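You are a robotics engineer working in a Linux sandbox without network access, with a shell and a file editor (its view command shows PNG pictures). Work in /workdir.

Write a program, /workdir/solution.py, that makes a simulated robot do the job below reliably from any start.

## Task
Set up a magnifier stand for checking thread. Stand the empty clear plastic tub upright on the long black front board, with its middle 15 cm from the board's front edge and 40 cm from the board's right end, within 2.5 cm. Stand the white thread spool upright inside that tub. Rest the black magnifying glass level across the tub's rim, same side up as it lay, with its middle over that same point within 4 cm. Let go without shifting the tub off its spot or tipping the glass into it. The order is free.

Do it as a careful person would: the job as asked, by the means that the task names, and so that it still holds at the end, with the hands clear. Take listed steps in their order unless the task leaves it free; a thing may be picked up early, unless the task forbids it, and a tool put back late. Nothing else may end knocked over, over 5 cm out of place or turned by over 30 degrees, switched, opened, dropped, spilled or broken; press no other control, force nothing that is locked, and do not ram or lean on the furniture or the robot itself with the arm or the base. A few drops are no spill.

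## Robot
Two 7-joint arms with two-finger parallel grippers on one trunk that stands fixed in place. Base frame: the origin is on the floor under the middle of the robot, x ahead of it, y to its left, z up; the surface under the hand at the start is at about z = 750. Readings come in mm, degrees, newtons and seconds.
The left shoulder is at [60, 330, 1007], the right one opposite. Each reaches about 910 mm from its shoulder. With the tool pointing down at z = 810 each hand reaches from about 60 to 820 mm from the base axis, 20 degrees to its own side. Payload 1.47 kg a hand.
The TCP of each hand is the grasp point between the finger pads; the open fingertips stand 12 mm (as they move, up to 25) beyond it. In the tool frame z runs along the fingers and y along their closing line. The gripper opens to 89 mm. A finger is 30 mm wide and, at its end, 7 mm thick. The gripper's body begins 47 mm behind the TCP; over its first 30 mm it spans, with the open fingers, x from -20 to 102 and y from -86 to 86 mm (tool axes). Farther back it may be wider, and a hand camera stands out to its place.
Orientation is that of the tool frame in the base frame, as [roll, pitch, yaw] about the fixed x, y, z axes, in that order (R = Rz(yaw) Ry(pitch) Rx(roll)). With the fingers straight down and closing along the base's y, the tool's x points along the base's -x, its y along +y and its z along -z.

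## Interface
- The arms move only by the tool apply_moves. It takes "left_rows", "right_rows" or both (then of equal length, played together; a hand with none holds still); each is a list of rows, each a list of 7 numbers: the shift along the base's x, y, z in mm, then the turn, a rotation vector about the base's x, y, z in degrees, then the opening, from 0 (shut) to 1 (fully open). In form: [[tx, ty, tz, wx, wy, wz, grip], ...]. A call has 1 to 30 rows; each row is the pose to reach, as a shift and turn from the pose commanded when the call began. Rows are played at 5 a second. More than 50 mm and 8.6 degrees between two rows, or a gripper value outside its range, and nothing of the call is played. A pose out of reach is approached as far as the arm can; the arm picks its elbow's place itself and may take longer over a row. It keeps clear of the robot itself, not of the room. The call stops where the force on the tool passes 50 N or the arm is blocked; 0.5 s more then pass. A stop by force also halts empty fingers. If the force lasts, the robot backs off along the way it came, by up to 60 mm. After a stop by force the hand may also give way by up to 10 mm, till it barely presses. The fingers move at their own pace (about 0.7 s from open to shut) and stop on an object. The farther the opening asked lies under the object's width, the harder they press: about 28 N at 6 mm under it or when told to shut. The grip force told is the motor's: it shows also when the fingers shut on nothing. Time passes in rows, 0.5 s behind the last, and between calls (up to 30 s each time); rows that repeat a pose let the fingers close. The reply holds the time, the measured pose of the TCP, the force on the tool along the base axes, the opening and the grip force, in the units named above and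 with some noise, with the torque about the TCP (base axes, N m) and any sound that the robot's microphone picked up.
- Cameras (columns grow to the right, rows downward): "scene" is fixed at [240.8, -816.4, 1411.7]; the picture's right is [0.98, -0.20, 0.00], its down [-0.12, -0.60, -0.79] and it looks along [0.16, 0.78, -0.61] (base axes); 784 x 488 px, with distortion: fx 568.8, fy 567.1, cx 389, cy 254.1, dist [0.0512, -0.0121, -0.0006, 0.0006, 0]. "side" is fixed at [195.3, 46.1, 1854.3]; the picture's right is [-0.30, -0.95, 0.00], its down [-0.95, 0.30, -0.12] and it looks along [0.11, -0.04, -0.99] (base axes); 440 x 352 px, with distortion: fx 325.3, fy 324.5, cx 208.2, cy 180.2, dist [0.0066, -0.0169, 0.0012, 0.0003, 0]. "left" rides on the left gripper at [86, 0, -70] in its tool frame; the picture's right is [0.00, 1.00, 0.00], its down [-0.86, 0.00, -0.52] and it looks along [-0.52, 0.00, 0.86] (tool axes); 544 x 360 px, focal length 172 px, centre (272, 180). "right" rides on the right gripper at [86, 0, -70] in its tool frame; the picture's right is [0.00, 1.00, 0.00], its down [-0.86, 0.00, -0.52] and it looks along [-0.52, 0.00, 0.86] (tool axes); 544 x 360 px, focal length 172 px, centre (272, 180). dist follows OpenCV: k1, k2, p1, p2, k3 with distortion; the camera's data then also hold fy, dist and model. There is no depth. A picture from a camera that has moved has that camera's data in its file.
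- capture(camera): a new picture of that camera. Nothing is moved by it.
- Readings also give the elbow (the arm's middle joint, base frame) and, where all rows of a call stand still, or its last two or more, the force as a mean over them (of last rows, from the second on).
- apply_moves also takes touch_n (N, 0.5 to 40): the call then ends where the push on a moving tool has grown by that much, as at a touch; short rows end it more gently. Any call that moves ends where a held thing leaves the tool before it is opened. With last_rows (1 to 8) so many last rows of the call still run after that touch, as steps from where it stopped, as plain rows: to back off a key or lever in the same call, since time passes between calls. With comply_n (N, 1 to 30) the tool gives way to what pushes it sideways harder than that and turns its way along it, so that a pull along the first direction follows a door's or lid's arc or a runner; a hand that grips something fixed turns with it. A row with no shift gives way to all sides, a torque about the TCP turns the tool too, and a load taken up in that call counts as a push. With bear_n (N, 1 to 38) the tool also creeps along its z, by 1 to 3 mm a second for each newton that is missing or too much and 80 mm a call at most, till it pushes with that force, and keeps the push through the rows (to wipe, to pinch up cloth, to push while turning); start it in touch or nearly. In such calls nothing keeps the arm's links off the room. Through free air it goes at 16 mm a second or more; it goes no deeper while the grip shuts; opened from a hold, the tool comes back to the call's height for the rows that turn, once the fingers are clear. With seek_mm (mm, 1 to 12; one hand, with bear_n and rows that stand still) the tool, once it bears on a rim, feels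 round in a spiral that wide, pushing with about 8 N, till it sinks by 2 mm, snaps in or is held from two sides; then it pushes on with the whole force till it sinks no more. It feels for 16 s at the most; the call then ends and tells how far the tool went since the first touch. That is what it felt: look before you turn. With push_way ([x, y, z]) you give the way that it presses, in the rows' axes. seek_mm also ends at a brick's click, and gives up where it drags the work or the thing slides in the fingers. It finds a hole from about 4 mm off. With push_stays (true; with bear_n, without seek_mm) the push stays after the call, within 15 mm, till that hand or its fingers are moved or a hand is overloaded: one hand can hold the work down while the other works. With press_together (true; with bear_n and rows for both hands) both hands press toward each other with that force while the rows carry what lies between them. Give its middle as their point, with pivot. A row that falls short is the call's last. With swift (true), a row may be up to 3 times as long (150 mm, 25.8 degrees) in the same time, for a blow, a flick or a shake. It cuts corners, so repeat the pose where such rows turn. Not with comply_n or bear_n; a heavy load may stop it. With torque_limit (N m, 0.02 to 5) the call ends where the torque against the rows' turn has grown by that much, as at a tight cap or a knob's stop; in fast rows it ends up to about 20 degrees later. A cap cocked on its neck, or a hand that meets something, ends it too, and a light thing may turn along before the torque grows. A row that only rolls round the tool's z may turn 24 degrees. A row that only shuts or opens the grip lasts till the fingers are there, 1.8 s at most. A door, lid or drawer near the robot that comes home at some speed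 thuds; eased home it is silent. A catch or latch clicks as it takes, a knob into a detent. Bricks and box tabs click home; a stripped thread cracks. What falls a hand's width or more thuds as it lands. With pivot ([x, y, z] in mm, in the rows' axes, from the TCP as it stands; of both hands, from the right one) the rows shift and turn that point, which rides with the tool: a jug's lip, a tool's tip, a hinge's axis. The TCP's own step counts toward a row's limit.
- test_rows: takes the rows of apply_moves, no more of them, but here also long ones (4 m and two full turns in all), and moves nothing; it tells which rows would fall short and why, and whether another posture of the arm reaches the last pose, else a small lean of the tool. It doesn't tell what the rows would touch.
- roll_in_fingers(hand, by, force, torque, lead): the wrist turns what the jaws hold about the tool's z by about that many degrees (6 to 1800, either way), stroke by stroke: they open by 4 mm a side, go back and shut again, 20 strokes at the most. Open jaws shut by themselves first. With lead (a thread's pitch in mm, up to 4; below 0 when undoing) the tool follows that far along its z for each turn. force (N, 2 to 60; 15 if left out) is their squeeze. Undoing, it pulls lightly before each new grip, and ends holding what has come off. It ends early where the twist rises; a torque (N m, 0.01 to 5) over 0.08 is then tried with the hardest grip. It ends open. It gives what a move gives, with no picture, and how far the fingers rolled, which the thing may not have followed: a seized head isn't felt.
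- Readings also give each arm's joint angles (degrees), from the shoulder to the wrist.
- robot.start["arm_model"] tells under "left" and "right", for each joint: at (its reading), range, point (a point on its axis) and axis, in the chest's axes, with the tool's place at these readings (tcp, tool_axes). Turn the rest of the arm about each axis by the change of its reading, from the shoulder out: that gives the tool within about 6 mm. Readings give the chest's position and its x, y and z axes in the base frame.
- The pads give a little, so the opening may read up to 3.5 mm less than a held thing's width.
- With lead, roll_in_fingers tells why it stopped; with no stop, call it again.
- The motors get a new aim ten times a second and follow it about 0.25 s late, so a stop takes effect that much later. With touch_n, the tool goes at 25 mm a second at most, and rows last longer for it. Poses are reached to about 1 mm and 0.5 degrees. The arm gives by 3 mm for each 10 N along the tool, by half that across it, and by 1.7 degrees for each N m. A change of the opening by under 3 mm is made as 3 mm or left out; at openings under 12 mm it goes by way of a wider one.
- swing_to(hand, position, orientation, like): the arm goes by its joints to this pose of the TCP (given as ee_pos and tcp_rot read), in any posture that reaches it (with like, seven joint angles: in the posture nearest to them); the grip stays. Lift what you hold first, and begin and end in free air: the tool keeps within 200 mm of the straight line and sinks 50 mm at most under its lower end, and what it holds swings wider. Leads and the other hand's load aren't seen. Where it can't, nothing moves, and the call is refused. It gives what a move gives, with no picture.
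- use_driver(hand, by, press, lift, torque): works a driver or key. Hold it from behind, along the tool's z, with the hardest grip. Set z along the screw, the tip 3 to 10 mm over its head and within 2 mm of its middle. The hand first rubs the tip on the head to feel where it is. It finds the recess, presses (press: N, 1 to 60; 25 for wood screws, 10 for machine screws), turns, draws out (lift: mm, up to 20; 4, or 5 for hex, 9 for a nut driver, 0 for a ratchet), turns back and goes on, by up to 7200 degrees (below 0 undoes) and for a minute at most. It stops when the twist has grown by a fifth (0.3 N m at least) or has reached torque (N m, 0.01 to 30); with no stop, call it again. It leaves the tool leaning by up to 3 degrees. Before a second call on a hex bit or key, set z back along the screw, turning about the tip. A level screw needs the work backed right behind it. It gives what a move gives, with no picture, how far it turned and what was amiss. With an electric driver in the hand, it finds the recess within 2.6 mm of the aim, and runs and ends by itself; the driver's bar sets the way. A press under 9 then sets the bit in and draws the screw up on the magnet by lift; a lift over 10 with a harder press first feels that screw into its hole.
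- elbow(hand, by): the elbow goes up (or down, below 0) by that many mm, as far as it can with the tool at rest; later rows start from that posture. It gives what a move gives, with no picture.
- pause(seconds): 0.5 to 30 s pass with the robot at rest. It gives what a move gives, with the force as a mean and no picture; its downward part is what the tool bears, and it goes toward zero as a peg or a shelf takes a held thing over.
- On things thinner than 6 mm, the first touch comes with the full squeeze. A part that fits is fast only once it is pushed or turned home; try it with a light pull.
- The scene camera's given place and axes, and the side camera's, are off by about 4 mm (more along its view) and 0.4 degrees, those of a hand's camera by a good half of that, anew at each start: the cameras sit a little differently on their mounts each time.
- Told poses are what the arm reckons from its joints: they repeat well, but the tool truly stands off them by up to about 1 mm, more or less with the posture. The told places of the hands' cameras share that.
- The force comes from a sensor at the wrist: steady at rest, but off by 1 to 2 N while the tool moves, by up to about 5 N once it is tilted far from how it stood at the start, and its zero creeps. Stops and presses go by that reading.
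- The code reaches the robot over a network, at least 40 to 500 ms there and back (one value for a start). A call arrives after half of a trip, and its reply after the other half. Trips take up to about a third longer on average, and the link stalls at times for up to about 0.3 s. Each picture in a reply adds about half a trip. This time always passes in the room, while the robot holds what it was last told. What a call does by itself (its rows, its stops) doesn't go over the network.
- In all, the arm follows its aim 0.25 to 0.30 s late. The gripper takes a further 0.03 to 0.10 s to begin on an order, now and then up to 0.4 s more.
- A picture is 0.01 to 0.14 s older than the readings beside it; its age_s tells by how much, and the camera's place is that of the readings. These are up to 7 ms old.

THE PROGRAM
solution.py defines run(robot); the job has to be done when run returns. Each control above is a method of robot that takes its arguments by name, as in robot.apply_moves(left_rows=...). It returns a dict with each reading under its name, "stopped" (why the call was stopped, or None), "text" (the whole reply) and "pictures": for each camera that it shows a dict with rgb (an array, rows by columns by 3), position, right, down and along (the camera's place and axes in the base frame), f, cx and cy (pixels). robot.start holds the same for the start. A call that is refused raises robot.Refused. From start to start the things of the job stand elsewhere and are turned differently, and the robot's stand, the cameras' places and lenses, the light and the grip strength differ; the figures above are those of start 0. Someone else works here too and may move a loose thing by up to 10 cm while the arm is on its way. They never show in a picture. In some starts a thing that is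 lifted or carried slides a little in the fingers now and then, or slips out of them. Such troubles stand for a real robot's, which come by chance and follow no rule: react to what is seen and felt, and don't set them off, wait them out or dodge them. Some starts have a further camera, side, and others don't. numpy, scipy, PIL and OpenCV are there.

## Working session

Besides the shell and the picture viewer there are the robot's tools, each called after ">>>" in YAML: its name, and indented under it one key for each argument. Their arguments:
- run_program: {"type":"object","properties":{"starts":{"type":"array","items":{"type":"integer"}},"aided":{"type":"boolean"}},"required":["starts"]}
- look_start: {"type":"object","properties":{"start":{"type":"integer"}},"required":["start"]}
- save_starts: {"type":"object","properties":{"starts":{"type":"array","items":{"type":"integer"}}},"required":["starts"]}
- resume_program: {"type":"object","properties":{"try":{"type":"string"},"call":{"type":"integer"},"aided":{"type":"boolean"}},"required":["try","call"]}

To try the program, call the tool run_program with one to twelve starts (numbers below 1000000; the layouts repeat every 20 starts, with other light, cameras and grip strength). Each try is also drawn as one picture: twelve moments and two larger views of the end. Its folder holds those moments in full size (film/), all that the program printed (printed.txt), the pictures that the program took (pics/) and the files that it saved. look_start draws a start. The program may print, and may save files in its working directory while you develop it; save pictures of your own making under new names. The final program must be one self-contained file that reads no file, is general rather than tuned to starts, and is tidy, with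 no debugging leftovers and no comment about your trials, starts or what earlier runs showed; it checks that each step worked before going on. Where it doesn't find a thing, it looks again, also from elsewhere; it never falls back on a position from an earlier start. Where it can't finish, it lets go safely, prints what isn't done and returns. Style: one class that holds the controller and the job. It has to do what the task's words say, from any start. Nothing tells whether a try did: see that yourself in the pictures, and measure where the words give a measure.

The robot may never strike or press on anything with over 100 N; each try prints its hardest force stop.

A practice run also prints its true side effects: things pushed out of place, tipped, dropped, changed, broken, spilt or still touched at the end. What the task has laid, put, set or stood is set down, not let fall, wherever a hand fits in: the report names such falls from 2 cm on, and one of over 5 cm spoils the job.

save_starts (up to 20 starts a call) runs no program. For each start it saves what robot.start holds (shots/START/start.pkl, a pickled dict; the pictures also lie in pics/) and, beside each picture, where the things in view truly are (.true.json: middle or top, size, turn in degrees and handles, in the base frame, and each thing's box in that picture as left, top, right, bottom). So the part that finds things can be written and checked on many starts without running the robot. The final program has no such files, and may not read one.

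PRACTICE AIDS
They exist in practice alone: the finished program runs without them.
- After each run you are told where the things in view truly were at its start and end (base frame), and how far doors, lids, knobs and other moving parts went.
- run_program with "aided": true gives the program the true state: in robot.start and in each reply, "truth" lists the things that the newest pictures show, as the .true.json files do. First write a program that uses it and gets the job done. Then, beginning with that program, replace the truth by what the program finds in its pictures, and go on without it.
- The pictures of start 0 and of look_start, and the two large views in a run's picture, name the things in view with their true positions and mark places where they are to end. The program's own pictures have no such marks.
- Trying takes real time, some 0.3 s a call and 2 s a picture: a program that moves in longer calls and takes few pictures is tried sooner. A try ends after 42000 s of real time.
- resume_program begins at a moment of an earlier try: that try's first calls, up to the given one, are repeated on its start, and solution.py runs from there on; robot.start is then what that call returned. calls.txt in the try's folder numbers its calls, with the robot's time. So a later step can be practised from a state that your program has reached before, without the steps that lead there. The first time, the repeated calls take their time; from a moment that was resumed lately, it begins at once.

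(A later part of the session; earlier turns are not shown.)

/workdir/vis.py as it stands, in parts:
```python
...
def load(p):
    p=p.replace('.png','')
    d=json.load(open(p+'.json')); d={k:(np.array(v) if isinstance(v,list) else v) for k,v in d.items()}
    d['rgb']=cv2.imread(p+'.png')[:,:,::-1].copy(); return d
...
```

View /workdir/chk123.png

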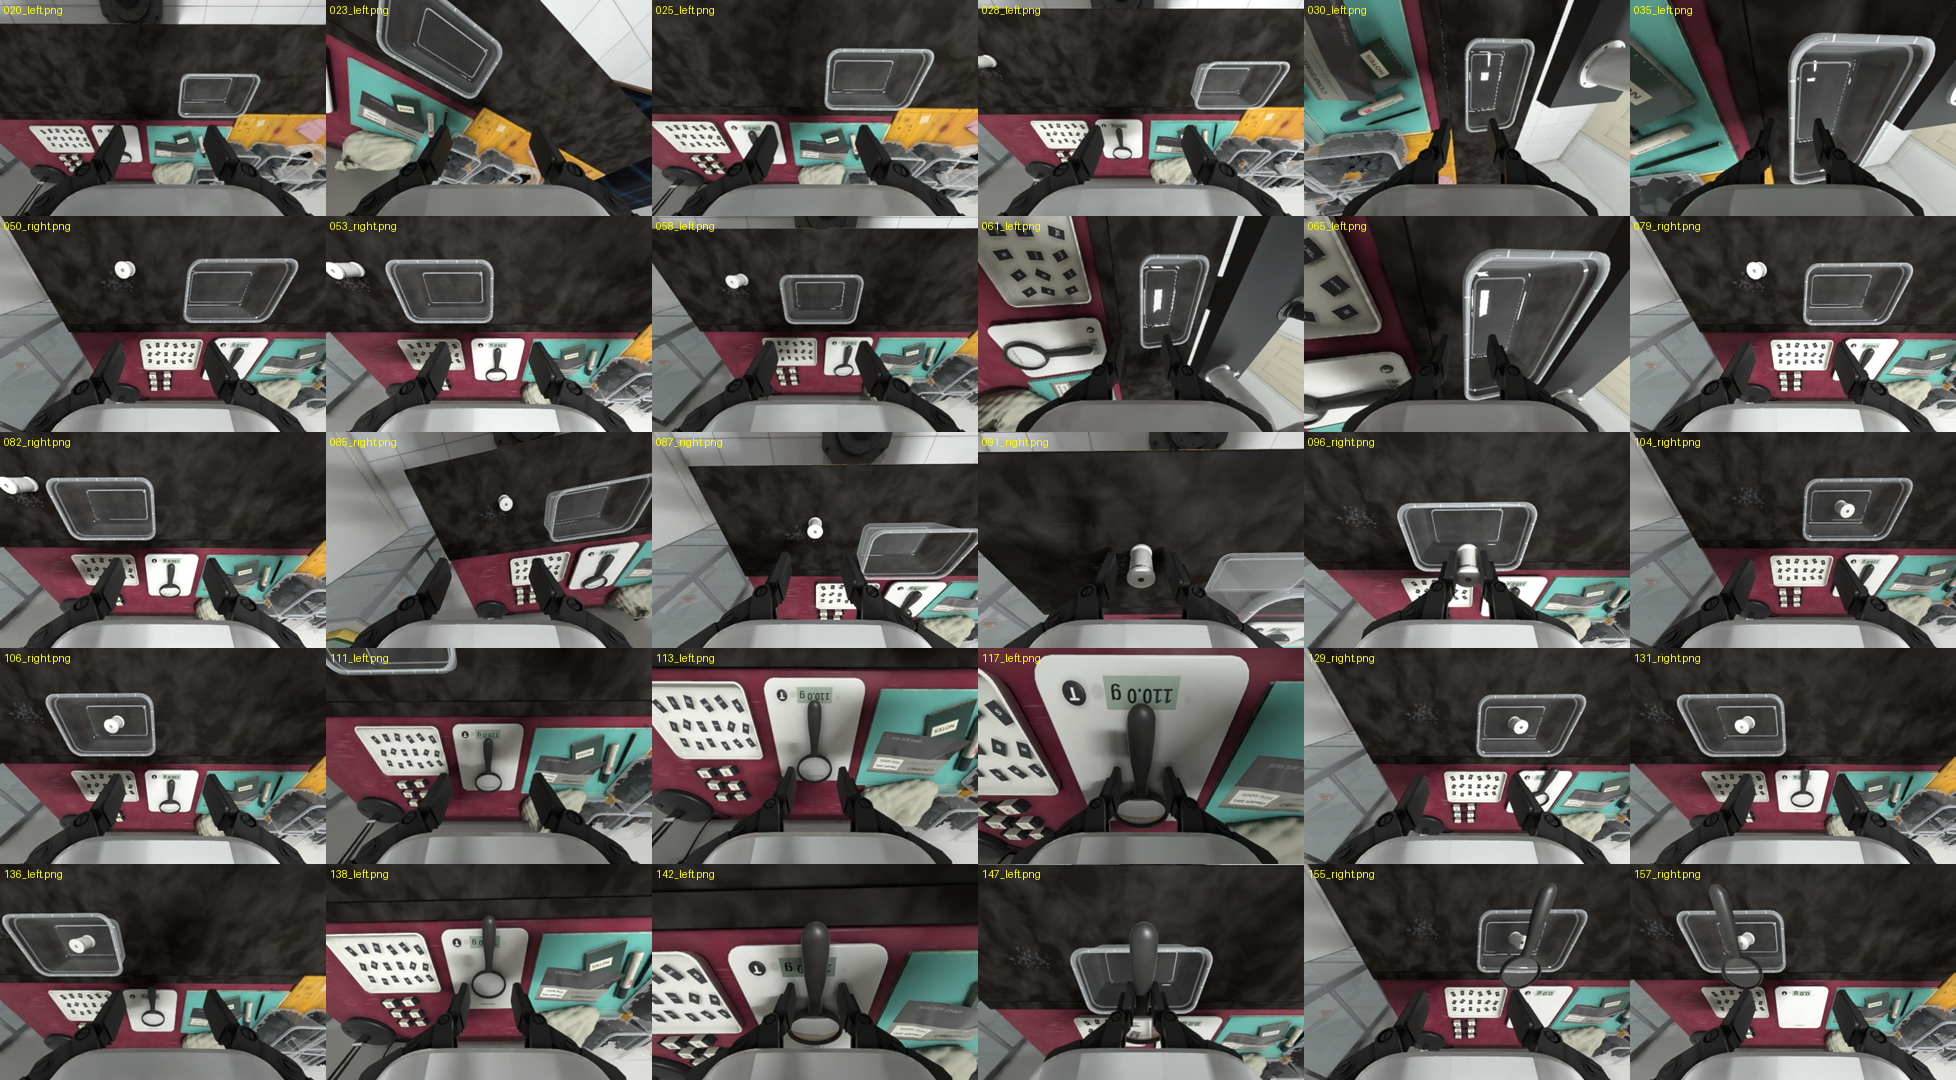

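View /workdir/chk125.png

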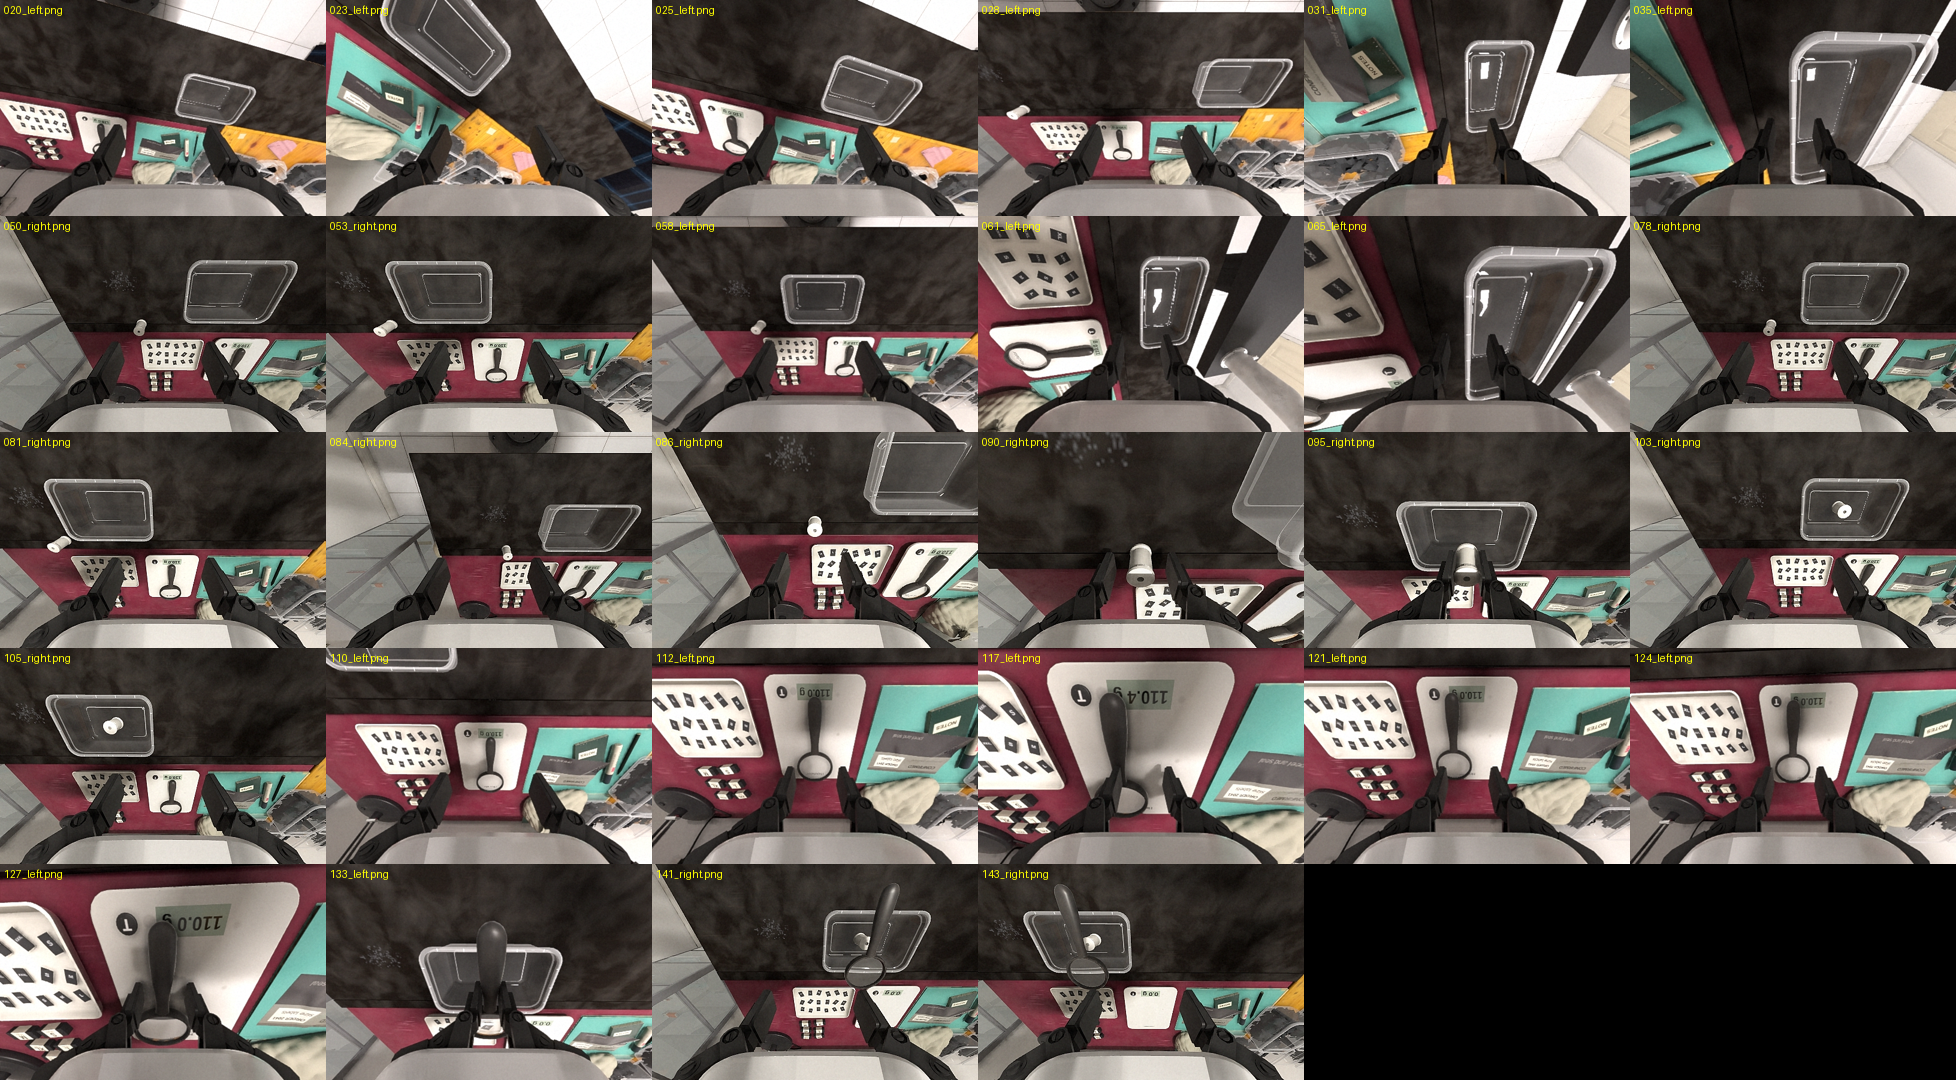

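View /workdir/ends120.png

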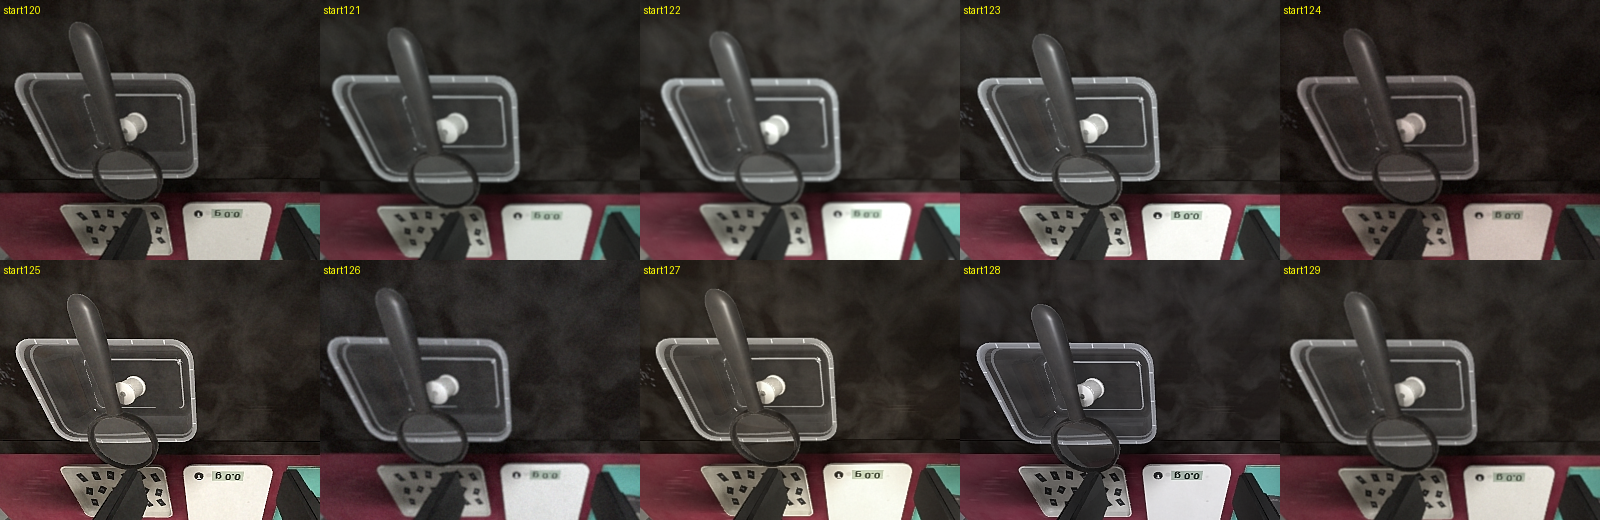

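```bash
cd /workdir && python3 - <<'E'
from PIL import Image, ImageDraw
import glob, json
runs=['018_start110','018_start111','018_start112','018_start113','018_start114','018_start119','019_start121','019_start127']
for r in runs:
    out=[]
    for f in sorted(glob.glob(f'runs/{r}/pics/*.json')):
        n=f.split('/')[-1][:-5]
        if n.startswith('000'): continue
        p=json.load(open(f))['position']
        out.append(f"{n[:5]}({p[0]:.0f},{p[1]:.0f},{p[2]:.0f})")
    print(r,' '.join(out[4:]),'\n')
for s,r in ((112,'018_start112'),(121,'019_start121')):
    fs=[f for f in sorted(glob.glob(f'runs/{r}/pics/*.png')) if not f.split('/')[-1].startswith('000')][4:]
    cols=7; w,h=272,180
    S=Image.new('RGB',(w*cols,h*(-(-len(fs)//cols))))
    for i,f in enumerate(fs):
        im=Image.open(f).convert('RGB').resize((w,h))
        ImageDraw.Draw(im).text((4,4),f'{s} '+f.split('/')[-1],fill=(255,255,0))
        S.paste(im,((i%cols)*w,(i//cols)*h))
    S.save(f'chk{s}.png')
a,b=Image.open('chk112.png'),Image.open('chk121.png')
S=Image.new('RGB',(a.width,a.height+b.height)); S.paste(a,(0,0)); S.paste(b,(0,a.height)); S.save('chk112_121.png')
E
grep -nE "open\(|pickle|truth|imwrite|\.save\(" solution.py
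```

```text
018_start110 020_l(342,231,1051) 023_l(401,343,1011) 026_l(397,145,1010) 029_l(366,78,1050) 032_l(548,171,986) 037_l(534,169,916) 042_l(546,169,987) 044_l(593,256,986) 048_l(574,255,883) 063_r(387,-198,1011) 066_r(387,21,1011) 069_r(344,-305,1031) 071_r(407,-273,964) 075_r(406,-275,859) 080_r(360,-90,945) 088_r(387,-198,1010) 090_r(387,22,1010) 096_l(532,52,1001) 098_l(607,49,960) 102_l(613,50,855) 108_l(341,-89,928) 117_r(387,-198,1011) 119_r(387,22,1011) 

018_start111 020_l(298,277,1051) 023_l(360,283,1011) 025_l(359,74,1010) 028_l(326,67,1050) 031_l(510,98,987) 035_l(492,95,883) 039_l(513,95,987) 042_l(443,101,986) 046_l(424,100,883) 060_r(343,-148,1012) 063_r(342,72,1011) 066_r(296,-265,1030) 068_r(232,-161,965) 072_r(233,-161,860) 077_r(318,-36,945) 085_r(342,-149,1011) 087_r(342,72,1010) 093_l(487,102,1001) 095_l(566,102,966) 099_l(568,102,860) 105_l(305,-35,933) 114_r(342,-149,1011) 116_r(341,72,1011) 

018_start112 018_r(292,-147,1011) 020_r(292,72,1012) 025_l(248,280,1051) 028_l(323,437,1010) 030_l(306,269,1011) 033_l(272,164,1051) 036_l(451,292,986) 041_l(443,295,916) 046_l(456,294,987) 048_l(489,205,986) 052_l(469,206,884) 067_r(292,-148,1011) 070_r(291,74,1011) 073_r(247,-267,1030) 075_r(255,-341,965) 079_r(256,-341,860) 084_r(268,-35,946) 092_r(293,-148,1011) 094_r(292,71,1011) 099_l(438,102,1001) 101_l(518,101,965) 105_l(516,101,859) 111_l(252,-34,932) 119_r(292,-147,1011) 121_r(292,72,1011) 

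018_start113 020_l(295,231,1051) 023_l(359,281,1010) 025_l(359,67,1011) 028_l(323,41,1050) 031_l(508,93,987) 035_l(491,93,883) 049_r(340,-198,1011) 051_r(340,21,1011) 054_r(296,-304,1030) 056_r(294,-89,1031) 059_r(178,-90,965) 063_r(178,-90,860) 068_r(314,-87,946) 076_r(341,-198,1012) 079_r(340,22,1011) 084_l(485,51,1001) 087_l(567,47,966) 090_l(567,47,860) 097_l(298,-87,934) 105_r(340,-199,1011) 107_r(340,22,1011) 

018_start114 017_r(294,-148,1011) 019_r(293,71,1012) 024_l(248,278,1050) 027_l(321,378,1011) 029_l(310,194,1011) 032_l(276,128,1050) 034_l(461,222,986) 038_l(439,221,883) 053_r(294,-148,1012) 055_r(293,72,1011) 058_r(248,-268,1031) 060_r(232,-340,964) 064_r(231,-341,860) 069_r(270,-42,945) 079_r(294,-150,1010) 082_r(293,73,1012) 087_l(439,100,1000) 089_l(518,100,965) 093_l(520,99,860) 099_l(257,-41,934) 108_r(294,-148,1011) 110_r(293,72,1010) 

018_start119 020_l(293,230,1051) 023_l(347,412,1011) 025_l(335,235,1011) 028_l(312,120,1051) 031_l(484,258,987) 035_l(465,260,883) 039_l(485,260,987) 042_l(399,267,987) 046_l(381,268,883) 060_r(337,-199,1011) 062_r(338,20,1011) 065_r(294,-304,1030) 067_r(310,-393,965) 071_r(309,-392,860) 076_r(310,-92,945) 084_r(337,-200,1011) 086_r(338,21,1012) 091_l(484,50,1001) 094_l(570,52,966) 097_l(571,53,861) 104_l(297,-91,933) 112_r(338,-199,1011) 114_r(338,20,1011) 

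019_start121 017_r(289,-148,1012) 019_r(288,72,1012) 025_l(244,279,1050) 028_l(326,402,1011) 030_l(314,223,1011) 033_l(276,142,1051) 035_l(466,251,987) 039_l(444,247,884) 054_r(289,-149,1011) 057_r(288,72,1010) 060_r(243,-270,1032) 062_r(362,-332,964) 066_r(362,-331,859) 071_r(363,-331,964) 073_r(314,-270,965) 077_r(314,-271,859) 083_r(261,-35,944) 091_r(289,-148,1012) 093_r(289,72,1011) 098_l(434,102,1002) 100_l(516,103,965) 104_l(516,101,860) 110_l(248,-36,933) 119_r(288,-150,1011) 121_r(289,72,1010) 

019_start127 020_l(299,313,1051) 023_l(359,405,1011) 025_l(347,226,1011) 028_l(320,169,1051) 031_l(498,252,987) 035_l(481,255,883) 049_r(342,-100,1010) 052_r(342,120,1011) 055_r(295,-218,1030) 057_r(385,-207,965) 061_r(385,-207,859) 066_r(386,-206,964) 068_r(310,-165,964) 073_r(310,-165,860) 078_r(316,8,946) 086_r(341,-100,1011) 089_r(342,121,1012) 094_l(487,150,1001) 097_l(568,148,965) 100_l(571,146,860) 107_l(302,11,932) 115_r(341,-99,1011) 117_r(342,121,1011) 
```

View /workdir/chk112_121.png

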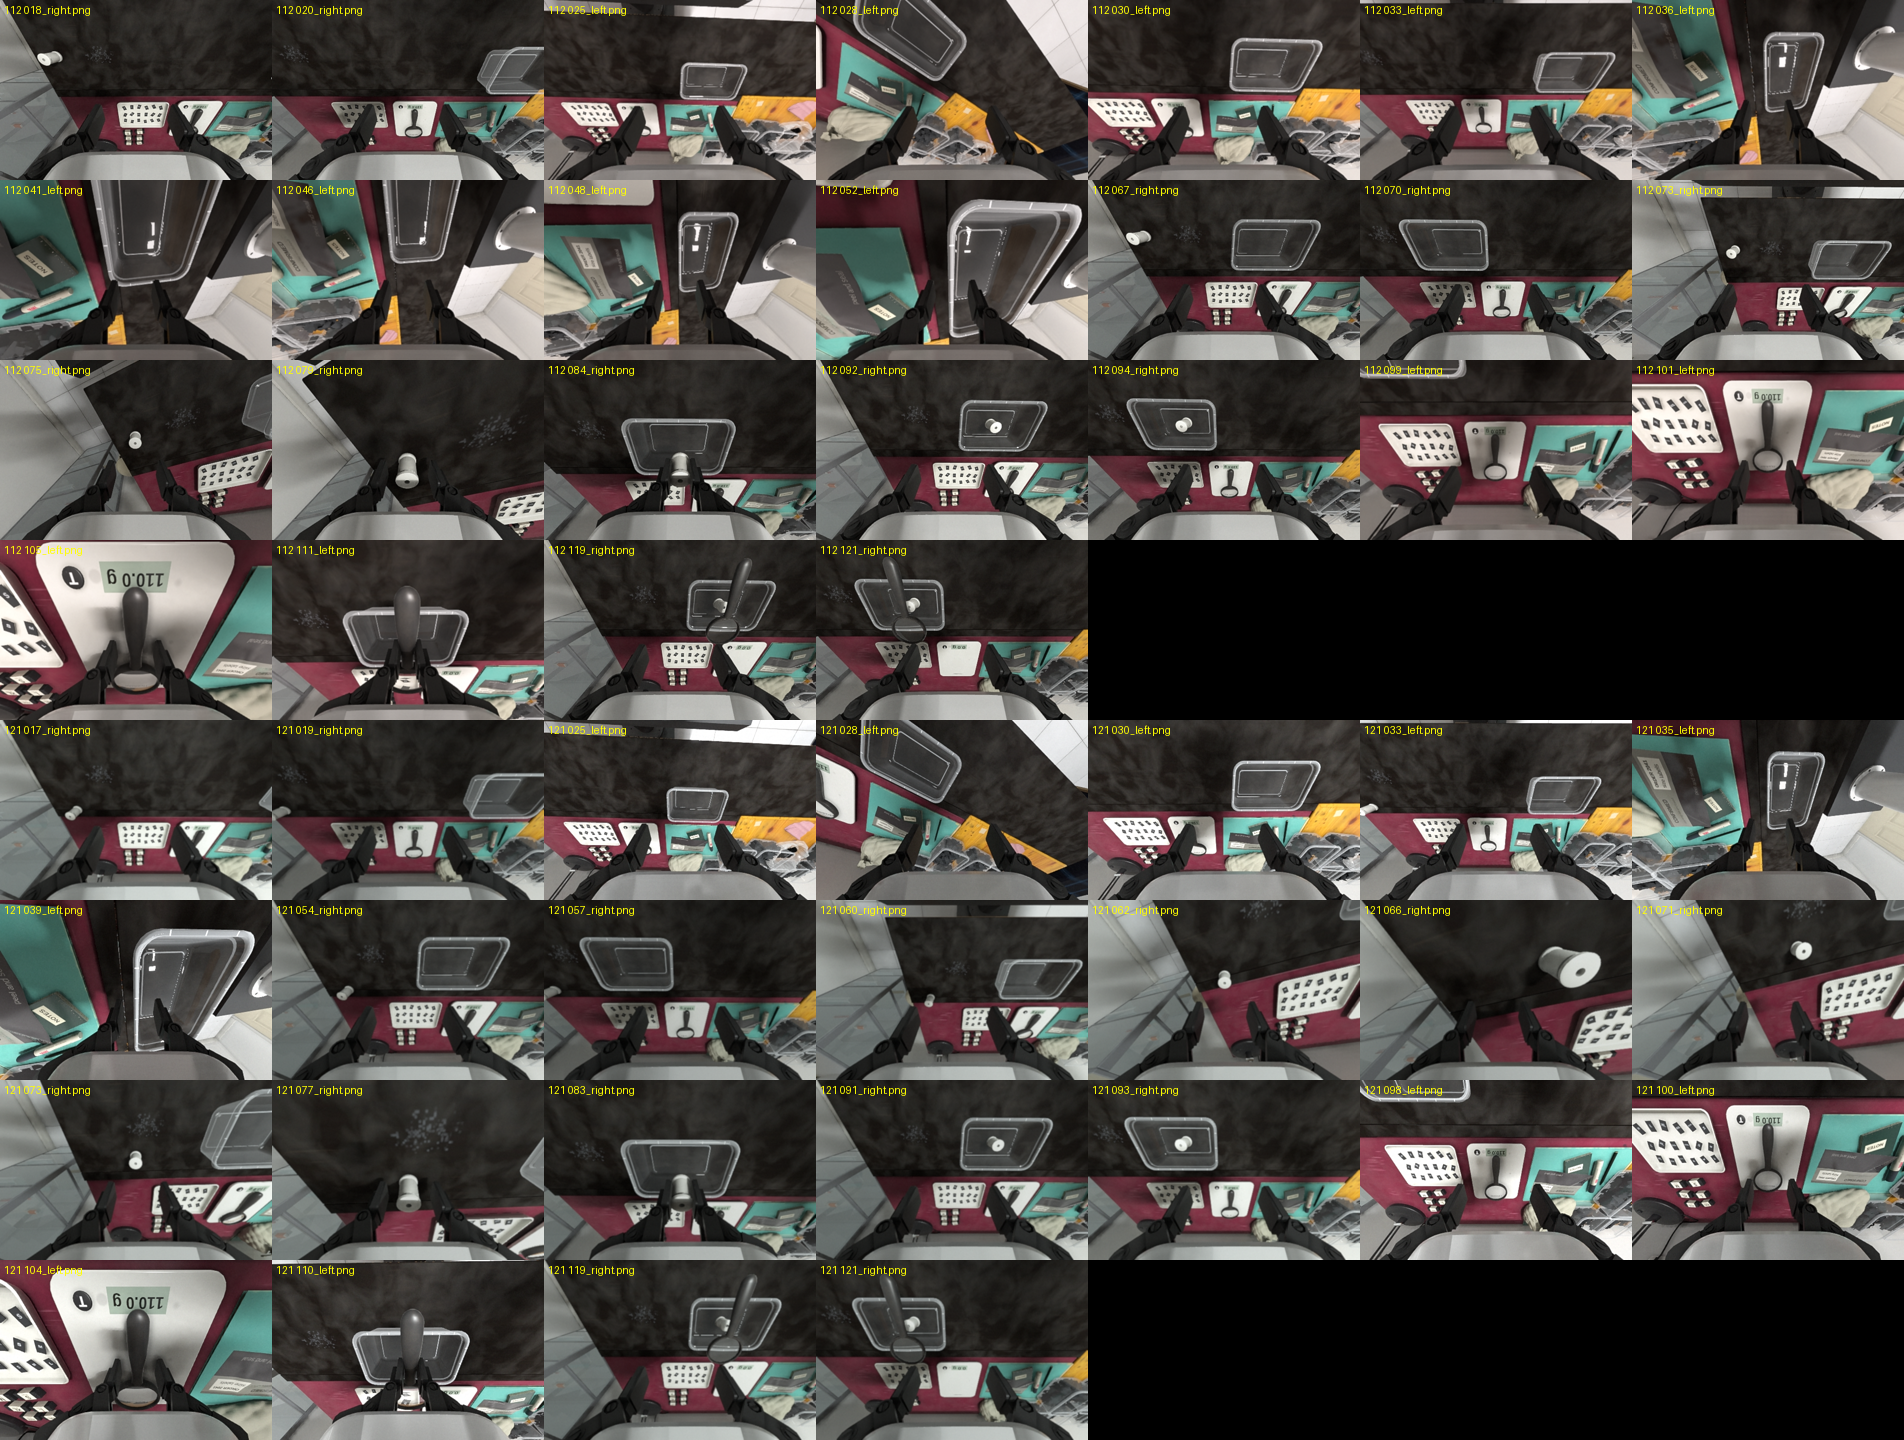

